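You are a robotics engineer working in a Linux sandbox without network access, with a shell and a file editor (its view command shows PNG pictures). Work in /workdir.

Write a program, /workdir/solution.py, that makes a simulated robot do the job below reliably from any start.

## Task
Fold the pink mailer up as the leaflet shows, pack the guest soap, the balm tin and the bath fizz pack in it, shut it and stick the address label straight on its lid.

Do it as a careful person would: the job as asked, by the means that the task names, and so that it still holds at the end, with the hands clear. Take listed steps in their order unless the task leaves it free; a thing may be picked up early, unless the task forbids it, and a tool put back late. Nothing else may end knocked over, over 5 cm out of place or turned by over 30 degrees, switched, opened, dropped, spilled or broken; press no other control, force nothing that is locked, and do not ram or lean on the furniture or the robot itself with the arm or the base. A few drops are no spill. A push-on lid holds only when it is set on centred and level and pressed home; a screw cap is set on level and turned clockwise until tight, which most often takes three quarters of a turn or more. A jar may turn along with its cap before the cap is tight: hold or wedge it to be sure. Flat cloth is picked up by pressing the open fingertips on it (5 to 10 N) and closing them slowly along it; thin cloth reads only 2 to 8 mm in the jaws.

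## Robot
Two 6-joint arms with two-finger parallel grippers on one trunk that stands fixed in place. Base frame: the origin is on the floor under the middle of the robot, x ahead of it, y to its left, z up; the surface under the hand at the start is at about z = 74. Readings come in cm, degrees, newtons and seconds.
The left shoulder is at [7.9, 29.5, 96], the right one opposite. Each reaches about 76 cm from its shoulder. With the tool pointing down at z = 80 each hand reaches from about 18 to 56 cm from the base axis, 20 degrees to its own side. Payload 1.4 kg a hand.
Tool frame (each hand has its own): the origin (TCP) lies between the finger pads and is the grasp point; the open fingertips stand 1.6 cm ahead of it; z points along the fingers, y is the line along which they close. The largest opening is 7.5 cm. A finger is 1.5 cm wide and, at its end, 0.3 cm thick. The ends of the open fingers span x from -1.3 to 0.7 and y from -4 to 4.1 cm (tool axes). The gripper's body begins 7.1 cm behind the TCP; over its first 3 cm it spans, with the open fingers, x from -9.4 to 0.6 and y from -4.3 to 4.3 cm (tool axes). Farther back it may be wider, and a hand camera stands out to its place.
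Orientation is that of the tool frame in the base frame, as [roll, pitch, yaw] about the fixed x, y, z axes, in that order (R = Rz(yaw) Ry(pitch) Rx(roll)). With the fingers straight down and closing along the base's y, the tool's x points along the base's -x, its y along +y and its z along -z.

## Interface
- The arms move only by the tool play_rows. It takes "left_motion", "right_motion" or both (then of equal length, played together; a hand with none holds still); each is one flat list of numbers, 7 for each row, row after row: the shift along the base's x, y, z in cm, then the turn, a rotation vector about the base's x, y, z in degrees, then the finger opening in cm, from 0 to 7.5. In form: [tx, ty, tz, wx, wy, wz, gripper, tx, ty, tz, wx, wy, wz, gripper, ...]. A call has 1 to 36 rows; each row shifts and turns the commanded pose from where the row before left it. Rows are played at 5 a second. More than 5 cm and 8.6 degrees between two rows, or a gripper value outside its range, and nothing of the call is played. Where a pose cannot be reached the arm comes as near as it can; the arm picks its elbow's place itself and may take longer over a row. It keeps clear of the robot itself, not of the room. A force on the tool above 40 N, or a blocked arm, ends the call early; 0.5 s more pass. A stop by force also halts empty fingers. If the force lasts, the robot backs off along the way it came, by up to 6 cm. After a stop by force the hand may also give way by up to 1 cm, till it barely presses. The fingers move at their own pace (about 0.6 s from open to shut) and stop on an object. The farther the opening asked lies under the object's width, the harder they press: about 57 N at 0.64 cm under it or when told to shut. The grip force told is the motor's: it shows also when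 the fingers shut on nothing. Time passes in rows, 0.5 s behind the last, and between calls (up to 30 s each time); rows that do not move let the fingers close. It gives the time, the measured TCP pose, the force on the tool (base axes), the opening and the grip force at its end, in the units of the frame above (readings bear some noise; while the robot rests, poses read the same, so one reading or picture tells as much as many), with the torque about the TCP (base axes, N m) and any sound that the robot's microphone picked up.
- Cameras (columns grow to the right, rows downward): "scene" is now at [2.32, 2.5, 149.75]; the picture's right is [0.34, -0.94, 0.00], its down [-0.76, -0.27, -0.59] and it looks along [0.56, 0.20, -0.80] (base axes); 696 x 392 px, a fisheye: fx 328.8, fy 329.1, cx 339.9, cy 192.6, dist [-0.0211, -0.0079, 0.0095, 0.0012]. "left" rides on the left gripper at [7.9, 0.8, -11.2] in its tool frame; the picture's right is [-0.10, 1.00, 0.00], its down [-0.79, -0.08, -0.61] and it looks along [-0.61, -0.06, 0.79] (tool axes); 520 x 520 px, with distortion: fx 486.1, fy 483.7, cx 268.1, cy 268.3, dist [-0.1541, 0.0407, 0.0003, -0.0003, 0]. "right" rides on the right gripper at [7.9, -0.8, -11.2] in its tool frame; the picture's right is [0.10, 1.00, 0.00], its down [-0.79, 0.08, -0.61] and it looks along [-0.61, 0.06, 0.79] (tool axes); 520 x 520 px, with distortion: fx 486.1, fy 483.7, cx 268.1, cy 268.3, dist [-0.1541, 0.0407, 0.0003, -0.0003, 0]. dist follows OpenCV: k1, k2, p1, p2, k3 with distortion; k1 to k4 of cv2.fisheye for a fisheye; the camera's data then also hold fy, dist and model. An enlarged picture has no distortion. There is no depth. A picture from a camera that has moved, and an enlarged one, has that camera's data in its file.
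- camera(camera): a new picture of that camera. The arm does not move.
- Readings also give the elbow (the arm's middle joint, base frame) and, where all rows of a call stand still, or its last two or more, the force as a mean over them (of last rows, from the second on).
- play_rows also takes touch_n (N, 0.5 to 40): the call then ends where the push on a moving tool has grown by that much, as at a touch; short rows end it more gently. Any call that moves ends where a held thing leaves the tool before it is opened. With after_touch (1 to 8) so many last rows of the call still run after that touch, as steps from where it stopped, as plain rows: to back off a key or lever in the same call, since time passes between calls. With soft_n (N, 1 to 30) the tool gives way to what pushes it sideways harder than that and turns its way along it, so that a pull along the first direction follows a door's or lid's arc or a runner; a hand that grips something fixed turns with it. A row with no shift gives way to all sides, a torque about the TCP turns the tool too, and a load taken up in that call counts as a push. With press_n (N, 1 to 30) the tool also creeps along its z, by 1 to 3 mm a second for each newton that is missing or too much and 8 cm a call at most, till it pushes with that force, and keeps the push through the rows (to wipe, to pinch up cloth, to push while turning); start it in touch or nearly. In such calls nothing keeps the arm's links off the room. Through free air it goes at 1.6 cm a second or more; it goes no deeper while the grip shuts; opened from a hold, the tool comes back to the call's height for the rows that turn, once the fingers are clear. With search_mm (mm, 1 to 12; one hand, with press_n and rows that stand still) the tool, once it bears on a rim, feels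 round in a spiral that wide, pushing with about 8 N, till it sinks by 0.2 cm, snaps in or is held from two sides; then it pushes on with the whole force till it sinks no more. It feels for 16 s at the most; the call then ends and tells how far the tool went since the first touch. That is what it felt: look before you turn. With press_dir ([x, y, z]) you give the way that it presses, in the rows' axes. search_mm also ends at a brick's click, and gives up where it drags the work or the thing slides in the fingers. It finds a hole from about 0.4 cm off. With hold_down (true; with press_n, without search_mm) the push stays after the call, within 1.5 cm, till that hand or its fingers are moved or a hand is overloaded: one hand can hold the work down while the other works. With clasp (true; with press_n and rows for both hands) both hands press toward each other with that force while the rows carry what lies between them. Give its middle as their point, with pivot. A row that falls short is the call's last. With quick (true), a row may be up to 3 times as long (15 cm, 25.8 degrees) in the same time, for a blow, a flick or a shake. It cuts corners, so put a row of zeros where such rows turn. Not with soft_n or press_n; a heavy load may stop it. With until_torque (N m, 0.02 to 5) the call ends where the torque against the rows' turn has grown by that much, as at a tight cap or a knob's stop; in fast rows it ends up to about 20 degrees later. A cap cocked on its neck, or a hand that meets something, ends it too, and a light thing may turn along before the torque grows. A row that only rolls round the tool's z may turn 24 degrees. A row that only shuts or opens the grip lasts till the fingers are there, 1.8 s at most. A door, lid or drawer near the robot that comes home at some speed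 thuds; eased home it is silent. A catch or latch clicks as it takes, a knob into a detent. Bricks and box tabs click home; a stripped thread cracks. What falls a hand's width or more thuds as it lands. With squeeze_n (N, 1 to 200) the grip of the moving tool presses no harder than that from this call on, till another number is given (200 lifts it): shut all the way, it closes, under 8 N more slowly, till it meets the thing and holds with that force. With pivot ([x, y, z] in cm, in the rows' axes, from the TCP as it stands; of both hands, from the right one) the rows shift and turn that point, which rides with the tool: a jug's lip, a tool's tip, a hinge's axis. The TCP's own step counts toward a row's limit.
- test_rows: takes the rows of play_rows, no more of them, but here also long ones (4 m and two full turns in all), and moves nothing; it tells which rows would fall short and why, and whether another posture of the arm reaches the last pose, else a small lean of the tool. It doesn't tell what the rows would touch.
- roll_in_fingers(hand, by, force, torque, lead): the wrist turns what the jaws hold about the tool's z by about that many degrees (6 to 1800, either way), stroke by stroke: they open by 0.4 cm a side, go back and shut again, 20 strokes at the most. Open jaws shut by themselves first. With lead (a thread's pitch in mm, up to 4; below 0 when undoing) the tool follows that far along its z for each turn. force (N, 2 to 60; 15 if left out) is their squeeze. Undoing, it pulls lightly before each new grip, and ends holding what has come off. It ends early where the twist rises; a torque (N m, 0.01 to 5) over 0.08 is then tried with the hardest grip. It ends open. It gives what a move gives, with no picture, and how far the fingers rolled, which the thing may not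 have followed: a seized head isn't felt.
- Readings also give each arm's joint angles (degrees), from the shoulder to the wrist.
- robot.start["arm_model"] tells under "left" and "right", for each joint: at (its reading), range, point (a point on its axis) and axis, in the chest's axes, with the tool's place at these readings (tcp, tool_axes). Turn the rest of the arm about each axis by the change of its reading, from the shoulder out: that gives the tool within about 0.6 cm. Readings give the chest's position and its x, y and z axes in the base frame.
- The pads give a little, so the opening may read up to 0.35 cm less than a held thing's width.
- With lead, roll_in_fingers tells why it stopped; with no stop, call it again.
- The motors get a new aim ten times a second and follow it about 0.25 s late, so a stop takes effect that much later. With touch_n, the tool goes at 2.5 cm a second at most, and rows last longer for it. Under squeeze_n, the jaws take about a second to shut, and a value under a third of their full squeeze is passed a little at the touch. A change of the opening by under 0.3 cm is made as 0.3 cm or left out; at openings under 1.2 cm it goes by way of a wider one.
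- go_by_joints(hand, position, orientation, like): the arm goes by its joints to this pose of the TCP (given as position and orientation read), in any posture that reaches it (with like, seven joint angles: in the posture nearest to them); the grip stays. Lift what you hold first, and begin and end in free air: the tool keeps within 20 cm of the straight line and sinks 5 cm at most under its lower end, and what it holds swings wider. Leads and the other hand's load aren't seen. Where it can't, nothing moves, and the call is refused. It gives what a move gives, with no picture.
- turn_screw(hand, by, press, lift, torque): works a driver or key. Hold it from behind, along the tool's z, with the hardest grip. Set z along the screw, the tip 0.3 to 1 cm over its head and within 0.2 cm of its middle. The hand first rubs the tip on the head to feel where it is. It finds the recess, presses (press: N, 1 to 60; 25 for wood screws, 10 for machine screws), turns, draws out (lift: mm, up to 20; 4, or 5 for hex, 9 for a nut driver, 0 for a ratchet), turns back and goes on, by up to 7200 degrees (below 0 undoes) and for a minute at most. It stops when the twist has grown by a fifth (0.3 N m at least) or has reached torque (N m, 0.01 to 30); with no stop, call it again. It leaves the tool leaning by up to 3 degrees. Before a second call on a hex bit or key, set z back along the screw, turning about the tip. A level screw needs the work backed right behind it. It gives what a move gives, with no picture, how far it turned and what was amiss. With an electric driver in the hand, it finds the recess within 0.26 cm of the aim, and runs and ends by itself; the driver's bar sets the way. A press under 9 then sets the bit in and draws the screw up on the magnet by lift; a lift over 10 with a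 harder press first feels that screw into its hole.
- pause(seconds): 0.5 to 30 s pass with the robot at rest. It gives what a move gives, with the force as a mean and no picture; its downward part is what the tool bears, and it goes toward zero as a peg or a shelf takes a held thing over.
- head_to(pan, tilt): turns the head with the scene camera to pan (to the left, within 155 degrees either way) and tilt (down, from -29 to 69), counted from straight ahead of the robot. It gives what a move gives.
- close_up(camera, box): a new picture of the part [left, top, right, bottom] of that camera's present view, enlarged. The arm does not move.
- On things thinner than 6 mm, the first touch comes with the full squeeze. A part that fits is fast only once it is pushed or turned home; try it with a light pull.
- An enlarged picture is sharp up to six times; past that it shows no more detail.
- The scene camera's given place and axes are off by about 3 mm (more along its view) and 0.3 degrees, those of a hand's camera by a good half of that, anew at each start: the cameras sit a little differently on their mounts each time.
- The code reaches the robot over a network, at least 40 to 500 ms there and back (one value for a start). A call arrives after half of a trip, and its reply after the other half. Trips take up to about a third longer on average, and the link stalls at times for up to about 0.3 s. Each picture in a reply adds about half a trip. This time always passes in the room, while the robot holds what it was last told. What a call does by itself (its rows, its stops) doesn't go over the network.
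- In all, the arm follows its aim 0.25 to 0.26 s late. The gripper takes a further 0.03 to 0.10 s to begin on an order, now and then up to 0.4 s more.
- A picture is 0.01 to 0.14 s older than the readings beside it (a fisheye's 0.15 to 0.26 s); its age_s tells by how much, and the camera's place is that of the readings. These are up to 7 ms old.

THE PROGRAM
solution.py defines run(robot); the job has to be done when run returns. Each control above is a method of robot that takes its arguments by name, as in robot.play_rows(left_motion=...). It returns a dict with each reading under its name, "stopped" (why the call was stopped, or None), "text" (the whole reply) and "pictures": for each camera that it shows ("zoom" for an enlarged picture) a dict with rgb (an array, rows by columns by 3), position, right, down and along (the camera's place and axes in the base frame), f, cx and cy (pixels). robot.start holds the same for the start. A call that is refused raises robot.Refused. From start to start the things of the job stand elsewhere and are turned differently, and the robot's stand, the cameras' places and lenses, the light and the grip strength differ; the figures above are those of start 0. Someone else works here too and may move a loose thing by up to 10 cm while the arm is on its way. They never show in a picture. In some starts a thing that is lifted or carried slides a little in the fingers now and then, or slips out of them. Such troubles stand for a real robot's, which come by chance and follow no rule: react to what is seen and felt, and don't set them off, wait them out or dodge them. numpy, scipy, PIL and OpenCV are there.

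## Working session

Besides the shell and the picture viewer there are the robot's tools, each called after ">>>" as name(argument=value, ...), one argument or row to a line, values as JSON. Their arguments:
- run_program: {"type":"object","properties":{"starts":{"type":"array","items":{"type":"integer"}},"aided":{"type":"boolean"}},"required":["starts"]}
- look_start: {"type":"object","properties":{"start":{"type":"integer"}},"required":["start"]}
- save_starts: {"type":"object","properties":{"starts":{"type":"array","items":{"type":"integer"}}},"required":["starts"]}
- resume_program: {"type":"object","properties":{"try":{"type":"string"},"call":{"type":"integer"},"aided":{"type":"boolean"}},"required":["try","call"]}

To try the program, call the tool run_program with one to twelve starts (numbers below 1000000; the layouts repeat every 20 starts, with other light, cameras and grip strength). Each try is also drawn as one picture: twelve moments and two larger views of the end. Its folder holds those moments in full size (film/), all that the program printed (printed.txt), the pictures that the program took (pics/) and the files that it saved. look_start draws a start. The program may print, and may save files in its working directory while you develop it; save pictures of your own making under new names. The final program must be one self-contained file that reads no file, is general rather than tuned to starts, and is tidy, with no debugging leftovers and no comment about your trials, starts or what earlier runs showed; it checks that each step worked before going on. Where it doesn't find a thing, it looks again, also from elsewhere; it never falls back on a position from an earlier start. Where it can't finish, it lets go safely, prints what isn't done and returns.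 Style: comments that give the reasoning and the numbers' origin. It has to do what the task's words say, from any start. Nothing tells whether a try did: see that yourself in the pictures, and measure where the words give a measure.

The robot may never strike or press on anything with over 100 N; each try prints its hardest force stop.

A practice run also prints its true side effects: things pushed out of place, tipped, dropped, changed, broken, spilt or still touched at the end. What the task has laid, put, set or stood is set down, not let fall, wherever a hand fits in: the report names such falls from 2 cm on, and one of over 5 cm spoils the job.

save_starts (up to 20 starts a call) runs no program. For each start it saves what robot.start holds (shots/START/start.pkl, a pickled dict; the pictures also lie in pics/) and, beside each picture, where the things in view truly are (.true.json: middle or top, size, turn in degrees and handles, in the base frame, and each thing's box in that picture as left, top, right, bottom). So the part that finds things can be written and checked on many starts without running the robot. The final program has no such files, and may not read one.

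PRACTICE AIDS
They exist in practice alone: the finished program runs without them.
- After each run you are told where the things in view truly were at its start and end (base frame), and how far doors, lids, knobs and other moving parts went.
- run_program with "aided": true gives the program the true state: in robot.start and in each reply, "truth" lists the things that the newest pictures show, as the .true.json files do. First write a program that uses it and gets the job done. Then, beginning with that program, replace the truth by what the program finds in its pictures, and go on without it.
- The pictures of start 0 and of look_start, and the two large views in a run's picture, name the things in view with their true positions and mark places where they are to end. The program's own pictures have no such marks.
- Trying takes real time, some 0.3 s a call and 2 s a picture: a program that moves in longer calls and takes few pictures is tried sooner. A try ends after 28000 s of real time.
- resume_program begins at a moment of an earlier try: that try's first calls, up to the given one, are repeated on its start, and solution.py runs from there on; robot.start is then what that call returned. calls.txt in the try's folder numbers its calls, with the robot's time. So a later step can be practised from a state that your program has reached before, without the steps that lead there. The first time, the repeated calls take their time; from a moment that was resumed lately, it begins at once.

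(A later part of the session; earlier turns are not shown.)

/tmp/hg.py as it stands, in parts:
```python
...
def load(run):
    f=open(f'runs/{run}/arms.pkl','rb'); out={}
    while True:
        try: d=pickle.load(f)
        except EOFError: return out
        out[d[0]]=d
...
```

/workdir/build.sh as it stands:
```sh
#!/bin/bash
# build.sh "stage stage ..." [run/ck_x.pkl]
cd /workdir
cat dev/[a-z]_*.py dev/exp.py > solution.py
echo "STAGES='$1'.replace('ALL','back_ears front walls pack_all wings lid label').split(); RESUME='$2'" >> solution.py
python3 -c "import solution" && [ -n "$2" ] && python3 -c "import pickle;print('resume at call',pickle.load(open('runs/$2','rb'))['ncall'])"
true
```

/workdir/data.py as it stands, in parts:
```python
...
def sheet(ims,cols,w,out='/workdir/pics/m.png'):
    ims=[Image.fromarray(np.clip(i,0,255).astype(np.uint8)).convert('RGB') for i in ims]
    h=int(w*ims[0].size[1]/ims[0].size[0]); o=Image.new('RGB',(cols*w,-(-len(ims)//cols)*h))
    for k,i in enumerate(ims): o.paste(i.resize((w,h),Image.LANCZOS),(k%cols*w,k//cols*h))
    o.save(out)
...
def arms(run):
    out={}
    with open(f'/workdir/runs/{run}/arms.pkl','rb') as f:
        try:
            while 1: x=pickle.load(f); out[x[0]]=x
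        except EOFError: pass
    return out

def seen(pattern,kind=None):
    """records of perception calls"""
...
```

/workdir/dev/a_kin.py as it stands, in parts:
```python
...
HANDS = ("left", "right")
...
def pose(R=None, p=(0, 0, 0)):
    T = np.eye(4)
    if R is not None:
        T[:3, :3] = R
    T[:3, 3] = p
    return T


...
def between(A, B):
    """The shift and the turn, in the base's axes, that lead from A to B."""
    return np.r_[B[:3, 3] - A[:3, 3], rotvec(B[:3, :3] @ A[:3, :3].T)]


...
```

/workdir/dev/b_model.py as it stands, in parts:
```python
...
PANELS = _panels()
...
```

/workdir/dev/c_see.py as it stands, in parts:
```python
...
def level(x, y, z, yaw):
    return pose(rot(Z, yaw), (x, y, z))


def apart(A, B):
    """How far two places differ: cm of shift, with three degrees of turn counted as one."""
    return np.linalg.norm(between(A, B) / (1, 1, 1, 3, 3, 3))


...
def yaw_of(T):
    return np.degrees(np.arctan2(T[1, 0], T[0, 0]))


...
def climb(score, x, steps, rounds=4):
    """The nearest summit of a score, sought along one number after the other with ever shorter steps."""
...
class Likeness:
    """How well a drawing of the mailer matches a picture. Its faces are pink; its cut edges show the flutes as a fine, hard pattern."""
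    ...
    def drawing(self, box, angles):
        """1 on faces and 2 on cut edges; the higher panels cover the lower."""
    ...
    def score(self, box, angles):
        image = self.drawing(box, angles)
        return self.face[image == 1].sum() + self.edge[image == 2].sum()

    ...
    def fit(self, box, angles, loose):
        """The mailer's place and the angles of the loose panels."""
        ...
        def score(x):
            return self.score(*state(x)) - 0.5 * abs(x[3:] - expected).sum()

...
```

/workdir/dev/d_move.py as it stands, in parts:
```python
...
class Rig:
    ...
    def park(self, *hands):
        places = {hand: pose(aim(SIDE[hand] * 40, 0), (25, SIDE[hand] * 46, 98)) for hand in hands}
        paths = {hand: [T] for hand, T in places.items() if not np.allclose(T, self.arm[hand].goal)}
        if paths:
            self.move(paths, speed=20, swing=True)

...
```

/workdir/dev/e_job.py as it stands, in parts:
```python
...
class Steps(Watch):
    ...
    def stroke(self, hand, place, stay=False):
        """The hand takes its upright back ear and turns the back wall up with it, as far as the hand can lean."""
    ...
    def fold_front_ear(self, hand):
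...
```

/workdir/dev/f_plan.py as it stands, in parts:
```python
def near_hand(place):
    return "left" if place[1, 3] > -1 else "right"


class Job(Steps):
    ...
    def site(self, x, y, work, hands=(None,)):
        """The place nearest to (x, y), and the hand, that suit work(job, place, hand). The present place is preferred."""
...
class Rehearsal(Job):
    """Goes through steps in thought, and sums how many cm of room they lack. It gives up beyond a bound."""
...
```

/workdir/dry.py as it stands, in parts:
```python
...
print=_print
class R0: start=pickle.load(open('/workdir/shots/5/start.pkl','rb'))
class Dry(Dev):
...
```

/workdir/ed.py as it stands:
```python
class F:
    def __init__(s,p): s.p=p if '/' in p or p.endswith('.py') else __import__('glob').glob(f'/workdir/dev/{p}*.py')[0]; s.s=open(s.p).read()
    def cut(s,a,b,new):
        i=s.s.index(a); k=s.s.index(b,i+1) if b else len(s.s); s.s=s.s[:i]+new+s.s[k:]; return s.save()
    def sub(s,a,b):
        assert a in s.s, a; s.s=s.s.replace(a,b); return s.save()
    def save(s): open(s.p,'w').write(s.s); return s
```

View /workdir/pics/m.png

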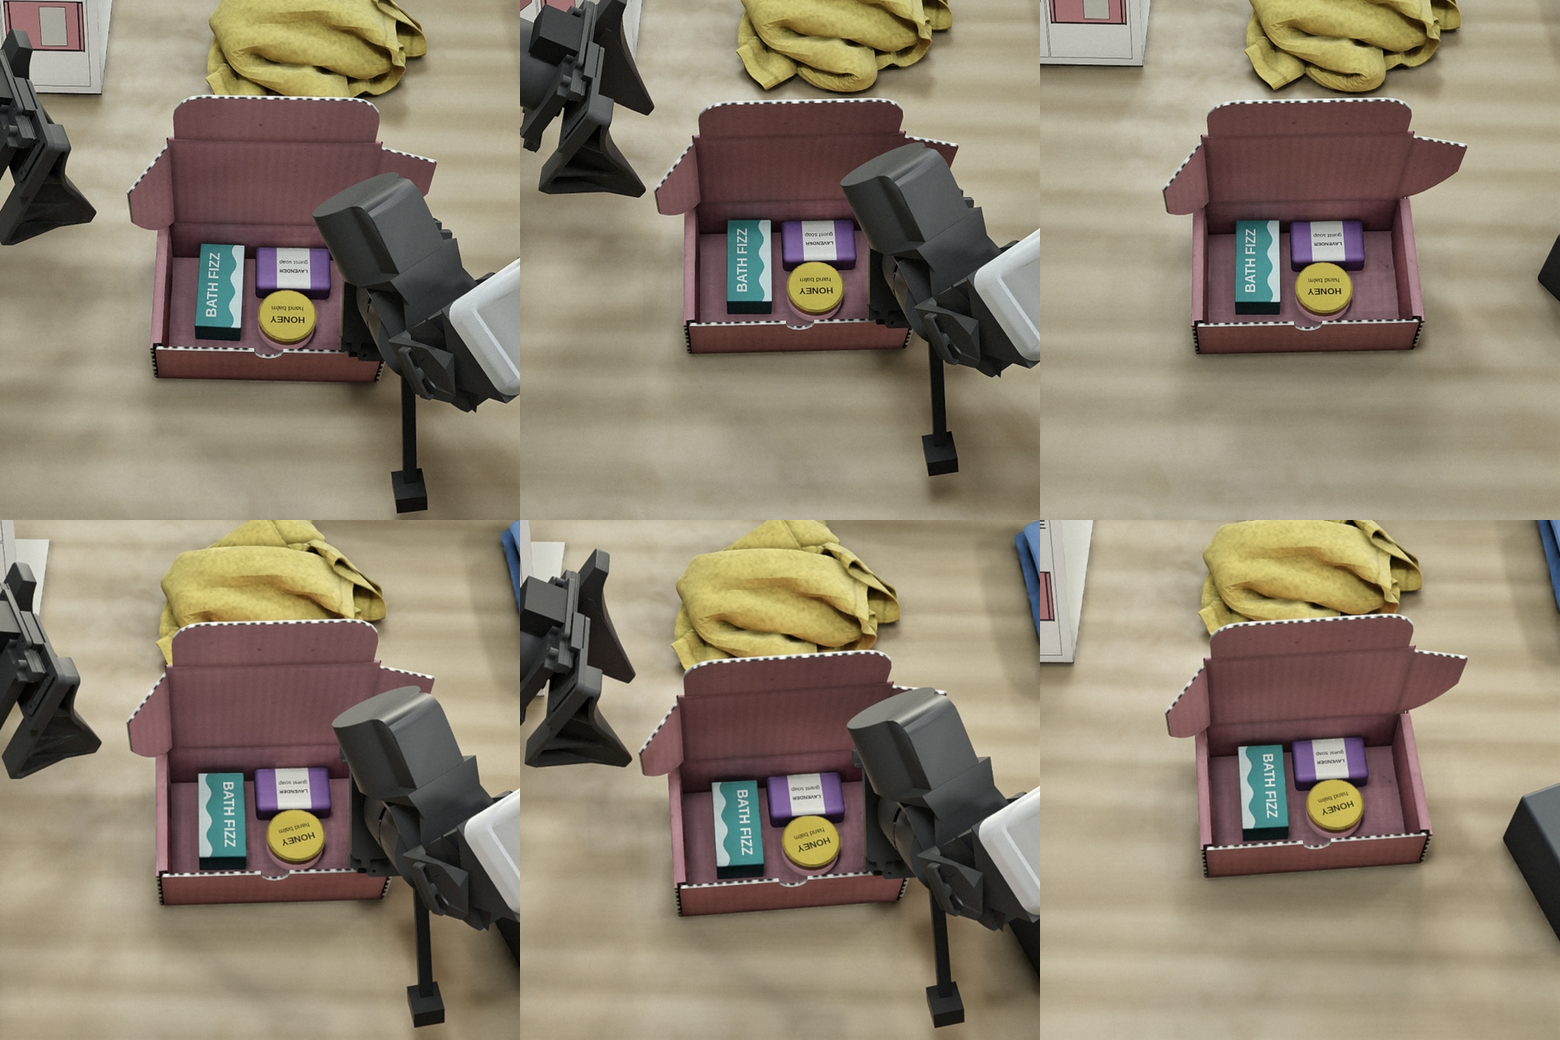

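```bash
cd /workdir && cat > /tmp/wing.py <<'F'
import re,glob,sys
for d in sorted(glob.glob('/workdir/runs/11[0-4]_*')):
    L=open(d+'/log.txt').read().split('\n'); on=False; out=[]
    for l in L:
        if l.startswith('== pack_all'): on=True
        if l.startswith('== wings'): break
        if not on: continue
        m=re.match(r'(\d+) ([lr@])',l)
        if not m: continue
        a={k:int(v) for k,v in re.findall(r' (\w+)[=~](-?\d+)',l)}
        if a: out.append((m[2],a.get('Lw',0),a.get('Rw',0),a.get('Lid',0)))
    if not out: continue
    s=[];t=[];p=q=0
    for h,a,b,c in out:
        if h=='l' and abs(a-p)>1: s.append(f'{a}'+(f'({c})' if abs(c)>2 else '')); p=a
        if h=='r' and abs(b-q)>1: t.append(f'{b}'+(f'({c})' if abs(c)>2 else '')); q=b
    print(d[-11:],'L',*s[:13],'| R',*t[:13])
F
python3 /tmp/wing.py
cat > /tmp/rl2.py <<'F'
exec(open('/workdir/data.py').read())
import time
from multiprocessing import Pool
def one(run):
  out=[]
  for d in seen(run,'look'):
    if d.stage in ('wings',) and d.view.f[0]>0:
        L=Likeness(d.view,d.wood,d.hiding)
        if apart(d.box,d.tbox)>2 or any(abs(d.tang[k]-d.angles[k])>25 and k not in d.loose for k in ('left wing','right wing')): continue
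        r=[]
        for loose in (d.loose,('lid',)+tuple(d.loose)):
            b,a=L.fit(d.box,d.angles,loose); e=between(d.tbox,b)[[0,1,5]]-d.e0
            r.append((*e,a['lid']-d.tang['lid'],a[d.loose[0]]-d.tang[d.loose[0]] if d.loose else np.nan,d.tang[d.loose[0]] if d.loose else np.nan, d.loose==('left wing',)))
        out.append((run,d.n,np.array(r)))
  return out
if __name__=='__main__':
  runs=[f.split('/')[-2] for f in sorted(glob.glob('/workdir/runs/11[2-4]*/seen.pkl'))]
  R=sum(Pool(2).map(one,runs),[]); pickle.dump(R,open('/tmp/rl2.pkl','wb'))
  A=np.array([r[2] for r in R]); print(len(A)); print(np.nanmean(A,0)[:,:5]); print(np.nanstd(A,0)[:,:5]); print(np.nanmax(abs(A),0)[:,:5])
  for r in R:
      if abs(r[2][1,0])>.6 or abs(r[2][1,4])>8: print(r[0],r[1],r[2][0,:5].round(1),r[2][1].round(1))
F
nproc; time OMP_NUM_THREADS=1 python3 /tmp/rl2.py
```

```text
112_start11 L 78 80 100(-4) 105(-4) 57(-4) 59(-4) 80 104 93(-3) 95(-3) 99 58 80 | R 78 80 100(-4) 102(-4) 56(-4) 71 104 127(-4) 149(-5) 152(-5) 145(-3) 83(-3)
112_start17 L 77 79 96(-4) 102(-4) 110(-3) 60(-3) 76 105 132(-5) 149(-5) 147 84 | R 78 80 93(-4) 103(-4) 109(-3) 59(-3) 68 108 138(-5) 152(-6) 147(-3) 84(-3)
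/113_start1 L 78 82 106 60 78 109 134(-4) 147(-4) 84 | R 78 81 105(-4) 108(-4) 60(-4) 76(-4) 105 128(-4) 147(-4) 84(-3)
113_start13 L 78 80 101(-3) 103(-3) 57(-3) 62(-3) 82 57 53 81 105 51 48 | R 78 80 98(-4) 101(-3) 56(-3) 68 108 137(-5) 148(-6) 145(-3) 83(-3)
113_start19 L 78 80 96(-4) 98(-4) 54(-4) 61(-4) 81 55 49 59 83 110 131(-3) | R 79 96(-3) 105(-3) 110 61 73 108 131(-4) 148(-4) 84(-3)
/113_start3 L 78 95(-4) 97(-4) 54(-4) 57(-4) 79 101 125(-3) 144(-3) 84 | R 77 79 86(-5) 93(-5) 103(-4) 56(-4) 71 106 132(-4) 148(-4) 145 83
/113_start5 L 79 83 104(-4) 58(-4) 72(-4) 100 129(-4) 144(-4) 146 84 | R 77 79 89(-4) 98(-4) 109(-3) 60(-3) 78 108 131(-4) 145(-5) 84(-3)
/113_start8 L 79 82 109 60 83 104 127(-3) 142 145 84 | R 79 104(-3) 58(-3) 78 106 131(-5) 145(-4) 83
114_start26 L 79 83 105 59 79 104 130(-4) 149(-3) 146 84 | R 78 80 105(-4) 59(-3) 77(-3) 103 132(-5) 145(-4) 83
114_start27 L 79 84 109 111 62 78 106 127(-3) 141 145 84 | R 78 80 99(-3) 107(-3) 110 61 79 106 131(-4) 148(-4) 145 84
114_start28 L 79 94(-3) 96(-3) 53(-3) 69 104 129(-4) 148(-5) 85 | R 80 83 102(-3) 57(-3) 72(-3) 102 134(-4) 147(-5) 145 84
114_start29 L 78 81 104(-3) 108(-3) 60(-3) 80 107 135(-4) 147(-5) 84 | R 79 81 108(-3) 60 75 108 133(-4) 147(-4) 145 84
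114_start30 L 76 80 89(-6) 91(-6) 50(-6) 59(3) 65(6) 51(7) 48(10) 42(7) 39(8) | R 76(6) 80(6) 107(6) 59(6) 80(6) 59(4) 56 46(6) 58(8) 60(11) 55(13) 58(9) 60(12)
114_start32 L 79 81 88(-4) 49(-4) 61(4) 50(8) 47(10) 45(6) | R 73(4) 75(4) 99 116(4) 71(4) 50(4) 57(4) 81(4) 110(4) 135 143 146(4) 84(4)
2
138
[[-0.1   0.02  0.27  1.35  3.49]
 [ 0.04  0.02  0.02  4.51  1.12]]
[[0.44 0.14 2.31 1.78 6.4 ]
 [0.29 0.11 0.55 2.49 4.01]]
[[ 2.48  0.72 26.53  9.7  38.3 ]
 [ 1.78  0.29  1.39 11.7  26.  ]]
112_start11 332 [-1.1  0.2  1.1  3.7  3.5] [-1.   0.1  1.3  4.7  2.5 57.   1. ]
112_start11 354 [-0.8  0.3  0.6  1.2  2. ] [-0.6  0.2  0.8  2.7  2.5 83.   1. ]
113_start13 346 [-1.   0.3 -0.1 -0.8  4.1] [-1.   0.2  1.2  1.2 -1.9 51.9  1. ]
113_start19 302 [-1.3  0.1  1.1  3.6 -0.2] [-0.9 -0.   1.4  5.6 -0.7 54.2  1. ]
113_start19 310 [-1.2  0.1  0.1 -1.3  5.1] [-1.2  0.1  1.4  1.7 -0.4 47.9  1. ]
113_start8 307 [-0.8 -0.1  0.8 -0.6 26. ] [-0.8 -0.1  0.8 -0.6 26.  84.   1. ]
114_start32 288 [-2.5 -0.2 -0.6 -9.7  0.7] [ -1.8  -0.1   0.7  -2.7 -10.8  46.8   1. ]
real	0m50.457s
user	1m34.830s
sys	0m0.326s
```

```bash
cd /workdir && cat > /tmp/rl3.py <<'F'
exec(open('/workdir/data.py').read())
ims=[]
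for run,n in (('112_start11',332),('113_start19',310),('114_start32',288),('113_start8',307)):
  for d in seen(run,'look'):
    if d.n==n:
        L=Likeness(d.view,d.wood,d.hiding); tb=level(d.tbox[0,3]+d.e0[0],d.tbox[1,3]+d.e0[1],d.table,yaw_of(d.tbox)+d.e0[2])
        row=[]
        for du in np.arange(-2.5,1.1,.25):
            x,s=climb(lambda x:L.score(tb@level(du,x[0],0,x[1]),d.angles|{'lid':x[2],'left wing':x[3]}),[0,0,d.tang['lid']+3.6*du,d.tang['left wing']],[.3,1,2,4])
            row.append(int(s))
        print(run,n,np.array(row)-max(row)); print({k:(round(d.angles[k]),round(d.tang[k])) for k in PANELS if abs(d.angles[k]-d.tang[k])>2})
        b,a=L.fit(d.box,d.angles,('lid',)+tuple(d.loose))
        for bb,aa in ((tb,d.tang),(b,a)):
            im=np.dstack([np.clip(L.edge*60+60,0,255),np.clip(L.edge*60+60,0,255),np.clip(L.face*60+60,0,255)]); D=L.drawing(bb,aa); im[D==2,0]=255; im[D==2,1]*=.5
            im[cv2.morphologyEx((D>0).astype(np.uint8),cv2.MORPH_GRADIENT,np.ones((2,2)))>0,1]=200
            h=len(im); ims.append(im[h//8:-h//8,h//8:-h//8])
sheet(ims,4,400)
F
python3 /tmp/rl3.py
```

```text
112_start11 332 [-4030 -4056 -3696 -3382 -3118 -2715 -2351 -1936 -1532  -828     0  -774 -1731 -1893 -2229]
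{'front': (87, 89), 'back': (86, 89), 'lid': (0, -4), 'left front ear': (86, 90), 'left back ear': (87, 90), 'left wing': (60, 57), 'right top': (80, 82), 'right front ear': (87, 90), 'right back ear': (86, 90)}
113_start19 310 [-4158 -4102 -3839 -3426 -3041 -2777 -2248 -1837 -1566  -418     0 -1083 -1790 -1996 -2275]
{'back': (86, 89), 'left wing': (86, 48), 'right top': (80, 82)}
114_start32 288 [-3463 -3418 -3424 -3175 -2748 -2365 -2050 -1718 -1416 -1056     0   -59 -1167 -1892 -1976]
{'front': (86, 90), 'back': (87, 89), 'lid': (0, 10), 'left top': (80, 83), 'left wing': (86, 47), 'right top': (80, 83), 'right inner': (100, 97)}
113_start8 307 [-3728 -3518 -3458 -3387 -2959 -2636 -2270 -1889 -1542 -1207  -393     0 -1187 -2101 -1935]
{'front': (86, 89)}
```

View /workdir/pics/m.png

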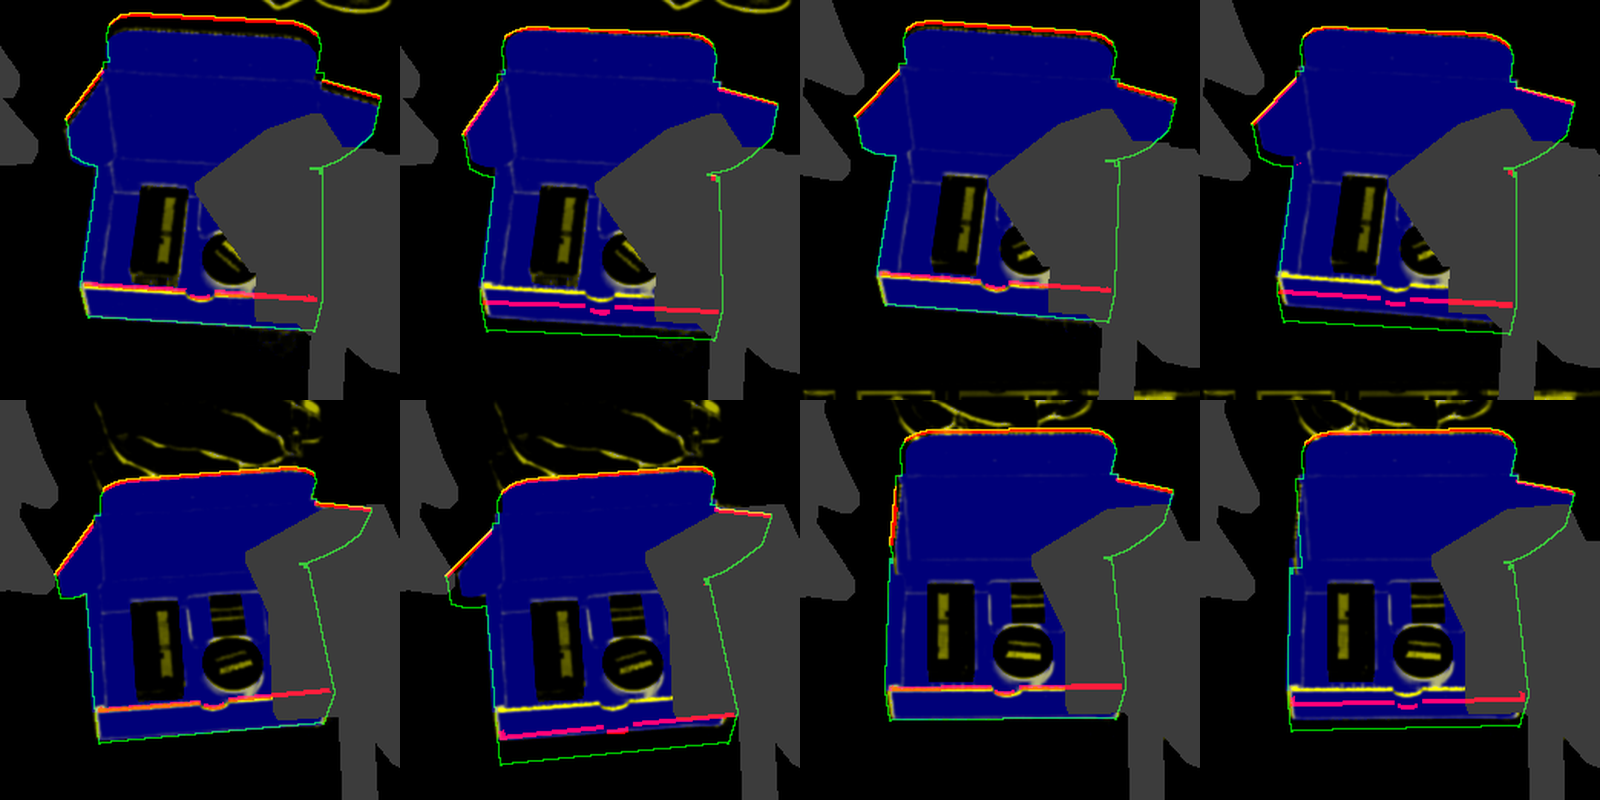

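```bash
cd /workdir && cp -r dev dev_bak_114 && PYTHONPATH=. python3 - <<'F'
from ed import F
F('c_see').sub('''angles | dict(zip(loose, x[3:]))
''','''angles | dict(zip(loose, x[3:] + coupling * x[0]))
''').sub('''        expected = np.array([angles[name] for name in loose])
''','''        # The upright lid (16 cm with its tuck) leans by 3.6 degrees against each cm of shift, so that its top edge keeps its match.
        expected, coupling = np.array([angles[name] for name in loose]), np.array([3.6 * (name == "lid") for name in loose])
''')
F('d_watch').sub('''        for radius in (21, 21, 40, 21):
''','''        if len(self.rolled) == 2 and self.angles["lid"] < 45 and "lid" not in loose:
            loose = "lid", *loose
        for radius in (21, 21, 40, 21):
''')
F('e_').sub('''        self.rolled += (hand,)
''','''        self.rolled += (hand,)
        self.angles.update(front=89, back=89)
''').sub('for angle in range(90, 111, 4)], limit=2.5)','for angle in range(90, 123, 4)], limit=2.5)')
F
grep -h -A3 "click" runs/114*/log.txt | grep '@' | grep -oE ' (B|F)[=~][0-9]+' | tr -d '\n'; echo
sed -i "s/b,a=L.fit(d.box,d.angles,loose)/b,a=L.fit(d.box,d.angles|dict(front=89,back=89),loose)/; s/d.stage in ('wings',)/d.stage in ('wings','pack_all')/" /tmp/rl2.py; ./build.sh "prepare x_v ALL"; OMP_NUM_THREADS=1 python3 /tmp/rl2.py
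```

```text
245
[[-0.1   0.    0.05  0.97  1.15]
 [-0.08  0.01  0.02  1.24  0.99]]
[[0.25 0.11 0.53 1.43 2.31]
 [0.08 0.11 0.44 1.22 1.24]]
[[2.94 0.28 4.03 9.7  9.7 ]
 [0.26 0.28 1.33 6.78 3.8 ]]
```

```bash
cd /workdir && for r in runs/11[34]*; do awk '/heard: click/{c++} c==1 && / @ /{print; exit}' $r/log.txt | grep -oE ' (B|F)[=~][0-9]+' | tr -d '\n'; echo -n ';'; done; echo; ./P 114_start35 103 175 | sed -E 's/ box\[[^]]*\] -?[0-2]\/0//' | cut -c1-150; grep -E "best|nominal" runs/114_start35/log.txt | cut -c1-200 | head -12
```

```text
 B=87 F=88; B=87 F=88; B=86 F=88;; B=86 F=88; B=88 F=88;; B=87 F=88;; B=90 F=88; B=90 F=88; B=87 F=90; B=89 F=88; B=86 F=88; B=87 F=88;;
103 @ 128
104 l[6.9 8.4 7.2] e[-0. -0.1 -0.1] f[0.1 0.2 0.9] w3.5/0
105 @ 130
106 l[6.8 8.2 3. ] e[ 0.2 -0.2 0.1] f[-0.1 0.3 -0.5] w3.5/0
107 l[6.8 8.2 3. ] e[ 0.1 -0.3 0.1] f[-0.1 0.3 -0.7] w0.2/52 LBe=89
108 l[10.1 9.4 3. ] e[-0.5 0.2 -0.4] f[ 0.8 -0.1 0.2] w0.2/52 box[5.5 1.3 0.3] -3/2 B=59 LBe=91
109 l[10.5 8.8 3.7] e[ 0.2 -0.4 0. ] f[ 0. 0.5 -0.1] w0.2/52 box[4.3 0.5 0.4] -0/1 B=25 LBe=88
110 l[5.4 8. 6.3] e[-0.1 -0.2 -0.4] f[-0. 0.6 1.7] w3.5/0
111 @ 137
112 l[6.6 8. 8.2] e[ 0.5 -0.5 0.2] f[-0.6 0.9 1. ] w3.5/0
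113 @ 139
114 l[5.9 8.3 3.7] e[ 0.1 -0.2 0.1] f[-0. 0.3 -0.3] w3.5/0
115 l[5.9 8.2 3.8] e[ 0.1 -0.2 0.1] f[ 0.1 0.3 -0.2] w0.2/52 LBe=90
116 l[4.2 8.9 2.7] e[-0.3 -0.1 -0.3] f[ 1. -0. 0.6] w0.2/52 box[0.7 0.8 0.4] -3/2 B=83 LBe=92
117 l[7.3 8.6 4.3] e[ 0.3 -0.4 0.1] f[-0. 0.6 0.1] w0.2/52 box[1.8 0.1 0.4] 1/2 B=39 LBe=87
118 l[4.8 8.1 6.7] e[-0.2 -0.1 -0.5] f[0.3 0.3 1.3] w3.5/0 B=36
119 @ 146
120 l[11.2 1.7 12.5] e[-0.2 0.1 0. ] f[ 0.5 -0.2 -0.1] w0.0/37
121 @ 149
122 l[14.4 1.4 3.7] e[ 0. -0.3 0.3] f[0.1 0.5 0.3] w0.0/37 box[-0.2 0.2 1.9] 0/18
123 r[-7.5 -2.9 1.9] e[-0.2 0.1 -0.2] f[ 1.4 0.1 -1.9] w5.0/0 box[-0.3 0.2 1.4] 0/12 B=30
124 l[13. 1.8 5.1] e[-0. 0.1 -0.8] f[ 0. -0.6 -1. ] w0.0/37 box[-0.4 0.2 1. ] 0/9 B=28
125 l[2.2 0.2 7. ] e[-0.3 0.2 -0.6] f[ 0.6 -0.9 -0.9] w0.0/37
126 l[ 1.8 0.5 -0.5] e[-0.4 0.2 -0.7] f[ -2.8 1.1 -22.6] w0.0/37 box[-0.4 0.1 0.4] 0/3 F=12
127 r[-9.3 -3.6 1.1] e[0.6 0.1 0.3] f[ 4.9 -0. 2.2] w5.0/3 box[-0.4 0.1 0.5] 0/3 F=18
128 r[-8.9 -3.5 1.8] e[-0.7 0.2 -0.3] f[ 7.1 0. -3.7] w5.0/3 box[-0.4 0.1 0.3] 0/1 F=34
129 r[-7.3 -3.5 3.1] e[0.2 0.2 0.4] f[ 6.3 0.6 -2.3] w4.7/3 F=60
130 r[-5.8 -3.5 3.5] e[-0.1 0.2 0.2] f[ 8.4 1.1 -5.3] w3.7/3 F=84
131 r[-4.2 -3.5 3.3] e[0.1 0.2 0. ] f[ 5.8 -0. -3.1] w2.9/2 F=116
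132 r[-3.1 -3.6 2.6] e[-0.3 0.1 0. ] f[ 4.5 -0.1 -4.4] w2.1/0 F=138 LFe=-7 RFe=-7
133 r[-3. -3.8 2.4] e[ 0. -0.2 -0.2] f[ 8.7 -0.1 -16.7] w2.1/0 F=140 LFe=-11 RFe=-11
134 r[-2.9 -3.8 2.3] e[ 0.1 0. -0.2] f[ 8.2 -0.9 -15.3] w2.1/0 F=143 LFe=-19 RFe=-19
135 r[-2.8 -3.8 2.1] e[ 0.1 -0. -0.1] f[ 8.3 -0.8 -15.6] w2.1/1 F=146 LFe=-27 RFe=-27
136 r[-2.7 -3.8 2. ] e[ 0.1 -0. -0.1] f[ 8.8 -0.3 -16.8] w2.1/1 F=148 LFe=-32 RFe=-32
137 r[-2. -2.9 10.3] e[-0. 0.3 0.5] f[ 1.5 0.7 -2.6] w2.1/0 F=87 LFe=-14 RFe=-14
138 r[-14.7 -44.8 22.5] e[-0. -0. 0.1] f[0.1 0.2 0.4] w2.1/0
139 l[2.5 0. 8.6] e[ 0.4 -0.1 -0.1] f[-0.1 -0.5 -0.9] w0.0/37
140 l[-12.2 47.2 22.4] e[ 0. 0. -0.] f[-0.1 -0.1 1. ] w0.0/37
141 @ 172
142 l[5.8 8.2 8.1] e[-0.1 -0.2 0. ] f[0.1 0.6 1.2] w3.5/0
143 @ 174
144 l[5.7 8.2 3.9] e[ 0. -0.2 0.1] f[-0. 0.4 0.1] w3.5/0
145 l[5.7 8.2 3.9] e[ 0.1 -0.3 0.2] f[-0.1 0.5 -0.1] w0.2/53 LBe=89
146 l[2.2 8.2 2.9] e[-0.3 0. -0.3] f[ 0.8 -0.1 0.3] w0.2/52 box[-1.2 0.1 0.4] -2/3 B=84 LBe=91
147 l[5.2 7.9 4.4] e[ 0.2 -0.3 0.1] f[-0.3 0.5 0.2] w0.2/52 box[ 0. -0.8 0.4] 2/2 B=39 LBe=86
148 l[4.9 8.1 6.8] e[-0.2 -0.1 -0.5] f[0.2 0.4 1.6] w3.5/0
149 @ 181
150 l[5.6 8.4 7.8] e[ 0.1 -0.1 -0.5] f[-0.3 0.2 1.6] w3.5/0
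151 @ 183
152 l[5.3 8.1 4.1] e[ 0.1 -0.4 0.2] f[ 0.2 0.5 -0.2] w3.5/0
153 l[5.3 8.1 4.1] e[ 0.1 -0.4 0.3] f[ 0.2 0.5 -0.3] w0.2/52 LBe=89
154 l[1.6 9.7 3. ] e[-0.4 -0. -0.3] f[ 1. -0. 0.3] w0.2/51 box[-1.3 1. 0.4] -0/2 B=87 LBe=85
155 l[5.1 9.1 4.7] e[ 0.3 -0.5 0.1] f[-0.1 0.6 -0.1] w0.2/52 box[-0.7 0.7 0.5] -1/2 B=42
156 l[4.9 7.8 6.9] e[-0.2 -0.2 -0.7] f[0.8 0.3 1.4] w3.5/0
157 @ 190
158 l[4.8 8.5 7.9] e[-0.5 0. -0.4] f[ 0.9 -0.1 0.1] w3.5/0
159 @ 192
160 l[5.1 8. 4.1] e[ 0.1 -0.5 0.2] f[0.4 0.7 0.4] w3.5/0
161 l[5.1 8.1 4.2] e[ 0. -0.4 0.3] f[ 0.4 0.5 -0. ] w0.2/52 LBe=89
162 l[1.5 9.2 3. ] e[-0.4 -0.1 -0.3] f[ 1.2 0.2 -0.3] w0.2/52 box[-1.3 0.6 0.4] -0/2 B=87 LBe=87
163 l[5. 8.7 4.9] e[ 0.3 -0.5 0.2] f[-0.2 0.7 -0.1] w0.2/52 box[-0.5 0.1 0.5] 1/2 B=43 LBe=85
164 l[4.9 7.8 7.2] e[-0.2 -0.2 -0.5] f[0.6 0.4 1.3] w3.5/0
165 @ 199
166 l[4.8 8.6 7.9] e[-0.5 0.1 -0.4] f[ 0.8 -0.2 0.4] w3.5/0
167 @ 201
168 l[5. 8.1 4.1] e[ 0. -0.4 0.2] f[0.2 0.6 0. ] w3.5/0
169 l[5. 8.1 4.3] e[ 0.1 -0.4 0.4] f[ 0.1 0.5 -0.6] w0.2/52 LBe=89
170 l[1.4 9.5 3.1] e[-0.4 0.1 -0.3] f[ 0.9 -0.1 0.4] w0.2/52 box[-1.1 0.7 0.4] 1/2 B=86 LBe=85
171 l[4.9 8.8 5. ] e[ 0.2 -0.5 0.3] f[-0.2 0.8 0.3] w0.2/51 box[-0.4 0.2 0.6] 0/2 B=43
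172 l[4.8 7.8 7.2] e[-0.2 -0.2 -0.6] f[0.7 0.4 1.5] w3.5/0 box[ 0.3 -1.2 0.1] 3/0
   SEE 173 [-0.1 -0.1  0.2] back:42>37
173 @ 207
174 @ 208
175 l[4.7 8.6 8. ] e[-0.5 0.1 -0.2] f[ 0.8 -0.2 -0.4] w3.5/0
```

```bash
cd /workdir && cat dry.py | head -60; cat > /tmp/a.py <<'F'
import os; os.environ['DBG']='1'
exec(open('/workdir/data.py').read())
A=arms('114_start35')
j=Dry(R0); j.load('/workdir/runs/114_start35/ck_back_ears.pkl'); j.stage='x'
for n in (142,150,158,166,175):
    j.box=A[n][2]; j.angles=dict(A[n][3]['angles'])
    def there(job, place, hand):
        job.box, job.angles["back"] = place, 36
        job.fold_front_ear(hand)
        job.stroke(near_hand(place), pose(p=4 * X) @ place, stay=True)
    p,_=j.site(38,0,there,('right',)); r=Rehearsal(j,99); r.park(*HANDS)
    try: there(r,j.box,'right')
    except NoRoom: pass
    print(n,j.box[:2,3],round(yaw_of(j.box),1),p[:2,3],yaw_of(p),{k:round(v,1) for k,v in r.lacks.items() if v>0})
F
python3 /tmp/a.py; ./Q 114_start35 "held up" 3 3
```

```text
"""dry.py "stages" [x y yaw ...] : reach and clearances without the simulator"""
import sys,glob
src=''.join(open(f).read() for f in sorted(glob.glob('/workdir/dev/[a-z]_*.py'))+['/workdir/dev/exp.py'])
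exec(src)
print=_print
class R0: start=pickle.load(open('/workdir/shots/5/start.pkl','rb'))
class Dry(Dev):
    dry=True
    def call(self,name,**kw):
        self.ncall+=1; self.clicks+=1
        if name=='play_rows': self.t+=.7+len(kw.get('left_motion',kw.get('right_motion')))/35
        for a in self.arm.values(): a.q_read=a.q; a.width=6.7 if a.grip==0 and a.push[2]<-10 else a.grip
        return {'stopped':None,'text':''}
    def snap(self,*a,**k): pass
    def expect(self,*a): pass
    def is_shut(self): return self.angles["lid"]>83
    def look(self,*a,**k): return 0
    def find(self,name): return self.places[name]
    def seen_at(self,hand,name,expected): return expected
    def grasp(self,hand,what,a,b,**k): self.go(hand,a)
    def survey(self):
        for name in BODIES:
            t=self.truth[name]; self.note(name,level(*t['centre'][:2],81.5 if name==LABEL else 74.8,t['yaw']+90*('soap' in name or name==LABEL)))
        a,b=(self.places[n][:3,3] for n in ('guest soap','bath fizz pack'))
        self.things['board']=apply(level(*(a+b)[:2]/2,74,np.degrees(np.arctan2(*(a-b)[1::-1]))),BOARD)
        if self.start==2: self.things|={f'clutter {k}':np.array([(x+back,y+left,74+up) for back,up in ((0,0),(0,2),(3,7),(16,27),(20,0)) for left in (0,4)]) for k,(x,y) in enumerate(((68.5,-4),(68,-8),(69,-12),(71,-16)))}
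        if os.path.exists(f:=f'/workdir/shots/{self.start%20}/survey.pkl'): d=pickle.load(open(f,'rb')); self.things,self.places=d['things'],d['places']
    def labelled(self): self.nl=getattr(self,"nl",0)+1; return self.nl>1
    def zoom(self,*a): pass
    def find_clutter(self): pass
    def overview(self,*a): pass
    def show(self,*a,**k): pass
def truth_of(s):
    out={}
    for f in glob.glob(f'/workdir/shots/{s}/pics/*.true.json'):
        d=json.load(open(f)); out|={t['name']:t for t in (d if isinstance(d,list) else d.get('things',d))}
    out.setdefault('address label',{'centre':[38,-46,81.5],'yaw':-80}); return out
ALL="survey back_ears front walls pack_all wings lid label"
def dry(stages,start,quiet=False):
    j=Dry(R0); j.park(*HANDS); j.truth=truth_of(start); j.box=j.true_box(); j.start=start; stages=stages.replace('ALL',ALL)
    if CK: j.load('/workdir/runs/'+CK)
    j.worst.clear(); out=[]
    for st in stages.split():
        name,*args=st.split(':'); j.stage=st
        try: globals()[name](j,*args) if name.startswith('x_') else getattr(j,name)(*args)
        except Failed as e: out.append(f'{st} FAILED {e}'); break
        out.append(f'{st} t={j.t:.0f} '+' '.join(f'{k}={v[0]}{v[1]}@{v[2]}' for k,v in j.worst.items() if v[0]<{'joint':10,'cmd hands':2,'hands':2.5,'table':2,'card':1,'stuff':2}.get(k,4.5))); j.worst.clear()
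    print(start,'\n   '.join(out[-1:] if quiet else out))
CK=None
if __name__=='__main__':
    if sys.argv[-1].endswith('.pkl'): CK=sys.argv.pop()
    for k in sys.argv[2:] or [11]: dry(sys.argv[1],int(k),len(sys.argv)>3)
142 [38.45 -0.83] 1.8 [38.45 -0.83] 1.750000000000004 {}
150 [38.98 -1.78] 4.0 [38.  0.] 0.0 {'feeder:stroke': np.float32(1.8)}
158 [38.67 -1.28] 2.5 [38.  0.] 0.0 {'feeder:stroke': np.float32(0.6)}
166 [38.76 -1.38] 2.5 [38.  0.] 0.0 {'feeder:stroke': np.float32(0.7)}
175 [38.76 -1.41] 3.0 [38.  0.] 0.0 {'feeder:stroke': np.float32(0.7)}
--- 114_start35 173   B=42 F=87
170 l[1.4 9.5 3.1] e[-0.4 0.1 -0.3] f[ 0.9 -0.1 0.4] w0.2/52 box[-1.1 0.7 0.4] 1/2 B=86 LBe=85
171 l[4.9 8.8 5. ] e[ 0.2 -0.5 0.3] f[-0.2 0.8 0.3] w0.2/51 box[-0.4 0.2 0.6] 0/2 B=43
172 l[4.8 7.8 7.2] e[-0.2 -0.2 -0.6] f[0.7 0.4 1.5] w3.5/0
   SEE 173 [-0.1 -0.1  0.2] back:42>37
173 @ 207
174 @ 208
175 l[4.7 8.6 8. ] e[-0.5 0.1 -0.2] f[ 0.8 -0.2 -0.4] w3.5/0
176 @ 211
```

```bash
cd /workdir && cat dev/a_kin.py dev/b_shape.py
```

```text
import copy
import re
from functools import partial

import numpy as np
import cv2
from scipy.spatial.transform import Rotation as Rot
from scipy.optimize import least_squares

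HANDS = ("left", "right")
SIDE = {"left": 1, "right": -1}
OTHER = {"left": "right", "right": "left"}
X, Y, Z = np.eye(3)


def unit(v):
    v = np.asarray(v, float)
    return v / np.linalg.norm(v)


def rot(axis, deg):
    return cv2.Rodrigues(unit(axis) * np.radians(deg))[0]


def rotvec(R):
    """Rotation vector of R in degrees."""
    return Rot.from_matrix(R).as_rotvec(degrees=True)


def from_rotvec(w):
    return cv2.Rodrigues(np.radians(np.asarray(w, float)))[0]


def pose(R=None, p=(0, 0, 0)):
    T = np.eye(4)
    if R is not None:
        T[:3, :3] = R
    T[:3, 3] = p
    return T


def inv(T):
    return pose(T[:3, :3].T, -T[:3, :3].T @ T[:3, 3])


def apply(T, pts):
    return np.asarray(pts, float) @ T[:3, :3].T + T[:3, 3]


def about(point, axis, deg):
    R = rot(axis, deg)
    return pose(R, np.asarray(point) - R @ point)


UPPER, FORE, FORE_BEND, WRIST = 26.4, np.hypot(24.5, 6.0), np.degrees(np.arctan2(6.0, 24.5)), 7.4
TOOL_HOME = np.array([[0., 0, 1], [0, 1, 0], [-1, 0, 0]])
TCP_FROM_WRIST = np.array([4.4, 0, 16.63])
LOW = np.array([-140., -88, 2, -88, -88, -118])
HIGH = np.array([140., 118, 175, 88, 88, 118])


def links(hand, q):
    """Frames at the shoulder, elbow, wrist pitch, wrist centre and TCP."""
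    T1 = pose(rot(Z, q[0]), (6, 30 * SIDE[hand], 96)) @ pose(rot(Y, q[1]), (2, 0, 0))
    T2 = T1 @ pose(rot(Y, q[2] - 90), (0, 0, UPPER))
    T3 = T2 @ pose(rot(Y, q[3]), (24.5, 0, 6))
    T4 = T3 @ pose(rot(Z, q[4]) @ rot(X, q[5]) @ TOOL_HOME, (WRIST, 0, 0))
    return T1, T2, T3, T4, T4 @ pose(p=TCP_FROM_WRIST)


def fk(hand, q):
    return links(hand, q)[-1]


def ik(hand, T):
    """Joint angles for a TCP pose and the margin (degrees) to the nearest limit; below 0 it is out of reach."""
    R = T[:3, :3]
    w = T[:3, 3] - R @ TCP_FROM_WRIST - (6, 30 * SIDE[hand], 96)
    q1 = np.degrees(np.arctan2(w[1], w[0]))
    M = rot(Z, -q1) @ R @ TOOL_HOME.T
    pitch = np.arctan2(-M[2, 0], M[0, 0])
    if pitch < -np.pi / 2:
        pitch += 2 * np.pi
    q5 = np.degrees(np.arcsin(np.clip(M[1, 0], -1, 1)))
    q6 = np.degrees(np.arctan2(-M[1, 2], M[1, 1]))
    r, h = np.hypot(w[0], w[1]) - 2 - WRIST * np.cos(pitch), w[2] + WRIST * np.sin(pitch)
    d = np.hypot(r, h)
    bend = np.degrees(np.arccos(np.clip((d * d - UPPER ** 2 - FORE ** 2) / (2 * UPPER * FORE), -1, 1)))
    q2 = np.degrees(np.arctan2(r, h) - np.arccos(np.clip((d * d + UPPER ** 2 - FORE ** 2) / (2 * UPPER * d), -1, 1)))
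    q3 = bend + FORE_BEND
    q = np.array([q1, q2, q3, np.degrees(pitch) - q2 - q3 + 90, q5, q6])
    return q, min((q - LOW).min(), (HIGH - q).min(), 5 * (UPPER + FORE - 0.5 - d))


def read_joints(hand, reply):
    a, s = reply[hand + "_joint angles"], SIDE[hand]
    return np.array([-s * a[0], a[1], a[3], a[4], s * (a[5] - 90), -s * a[6]])


def read_pose(hand, reply):
    return pose(Rot.from_euler("xyz", reply[hand + "_orientation"], degrees=True).as_matrix(), reply[hand + "_position"])


def between(A, B):
    """The shift and the turn, in the base's axes, that lead from A to B."""
    return np.r_[B[:3, 3] - A[:3, 3], rotvec(B[:3, :3] @ A[:3, :3].T)]


def blend(A, B, t):
    return pose(from_rotvec(t * rotvec(B[:3, :3] @ A[:3, :3].T)) @ A[:3, :3], (1 - t) * A[:3, 3] + t * B[:3, 3])


def aim(heading, tilt, roll=0):
    """Tool axes: the fingers point down, leaning by tilt toward heading; at roll 0 the camera is on the near side."""
    return rot(Z, heading) @ rot(Y, -tilt) @ rot(Z, roll) @ np.diag([-1., 1, -1])


def jacobian(hand, q, point):
    """Shift (m) of a point of the tool and the tool's turn, for each radian of each joint."""
    T1, T2, T3, T4, T = links(hand, q)
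    axes = [Z, T1[:3, 1], T2[:3, 1], T3[:3, 1], T3[:3, 2], T4[:3, 2]]
    origins = [np.array([6, 30 * SIDE[hand], 96])] + [F[:3, 3] for F in (T1, T2, T3, T4, T4)]
    return np.array([np.r_[np.cross(a, apply(T, point) - o) / 100, a] for a, o in zip(axes, origins)]).T


def block(xs, ys, zs):
    return np.array([(x, y, z) for x in xs for y in ys for z in zs], float)


def drum(a, b, radius, sides=8):
    axis = unit(np.subtract(b, a))
    spoke = radius * unit(np.cross(axis, (0.1, 0.2, 0.3)))
    return np.array([end + rot(axis, deg) @ spoke for end in np.array([a, b]) for deg in range(0, 360, 360 // sides)])


FINGER = [np.r_[block((-0.6, 0.6), (0, 0.3), [1.6]), block((-2.9, 0.6), (0, 0.7), [-0.9])],
          np.r_[block((-2.9, 0.6), (0, 0.7), [-0.9]), block((-6.3, 0.6), (0, 2.3), [-4.5])],
          np.r_[block((-6.3, 0.6), (0, 2.3), [-4.5]), block((-10.3, 0.6), (0, 2.3), (-5.8, -8.2))]]
PALM = [block((-10.2, 0.6), (-4.4, 4.4), (-7.1, -9.3)), block((-10, -7), (-1.5, 1.5), (-9, -12)), drum((-4.4, 0, -9.3), (-4.4, 0, -19), 3.2),
        block((7.3, 10.2), (-2, 2), (-10.6, -13.8)), drum((8.5, 0, -13), (-1.5, 0, -12), 0.8)]
WRIST_PARTS = [block((4.4, 10.4), (-3, 3), (3, 9.0)), drum((0, -3.6, 0), (0, 3.6, 0), 3.6), block((0, 7.4), (-2.5, 2.5), (0, 6))]
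FOREARM = [drum((4, 0, 6), (24.5, 0, 6), 3.2), block((-4, 8), (-4, 4), (-4, 9))]


def arm_parts(hand, q, width):
    """The arm as convex bodies (their corners in the base frame): the two fingertips first."""
    _, elbow, pitch, _, tcp = links(hand, q)
    fingers = [(part + (0, width / 2, 0)) * (1, s, 1) for part in FINGER for s in (1, -1)]
    return [apply(T, part) for T, parts in ((tcp, fingers + PALM), (pitch, WRIST_PARTS), (elbow, FOREARM)) for part in parts]


def _directions(n=700):
    z, turn = np.linspace(-1, 1, n), np.arange(n) * np.pi * (3 - np.sqrt(5))
    return np.r_[np.c_[np.sqrt(1 - z * z) * np.cos(turn), np.sqrt(1 - z * z) * np.sin(turn), z], np.eye(3), -np.eye(3)].T


DIRECTIONS = _directions()


class Fences:
    """Convex bodies to keep clear of."""

    def __init__(self, bodies):
        self.low = np.array([(body @ DIRECTIONS).min(0) for body in bodies], np.float32)

    def gaps(self, bodies):
        """The gap from each of these bodies to each fence: the widest slab that fits between the two."""
        high = np.array([(body @ DIRECTIONS).max(0) for body in bodies], np.float32)
        return (self.low - high[:, None]).max(-1)


def panel_bodies(box, angles):
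    return {name: apply(box @ T, [(u, v, z) for u, v in PANELS[name][3] for z in (-CARD / 2, CARD / 2)]) for name, T in panel_poses(angles).items()}


TRUNK = [block((-10, 15.5), (-36, 36), (60, 85)), drum((6, 30, 85), (6, 30, 101), 4.5), drum((6, -30, 85), (6, -30, 101), 4.5)]
```

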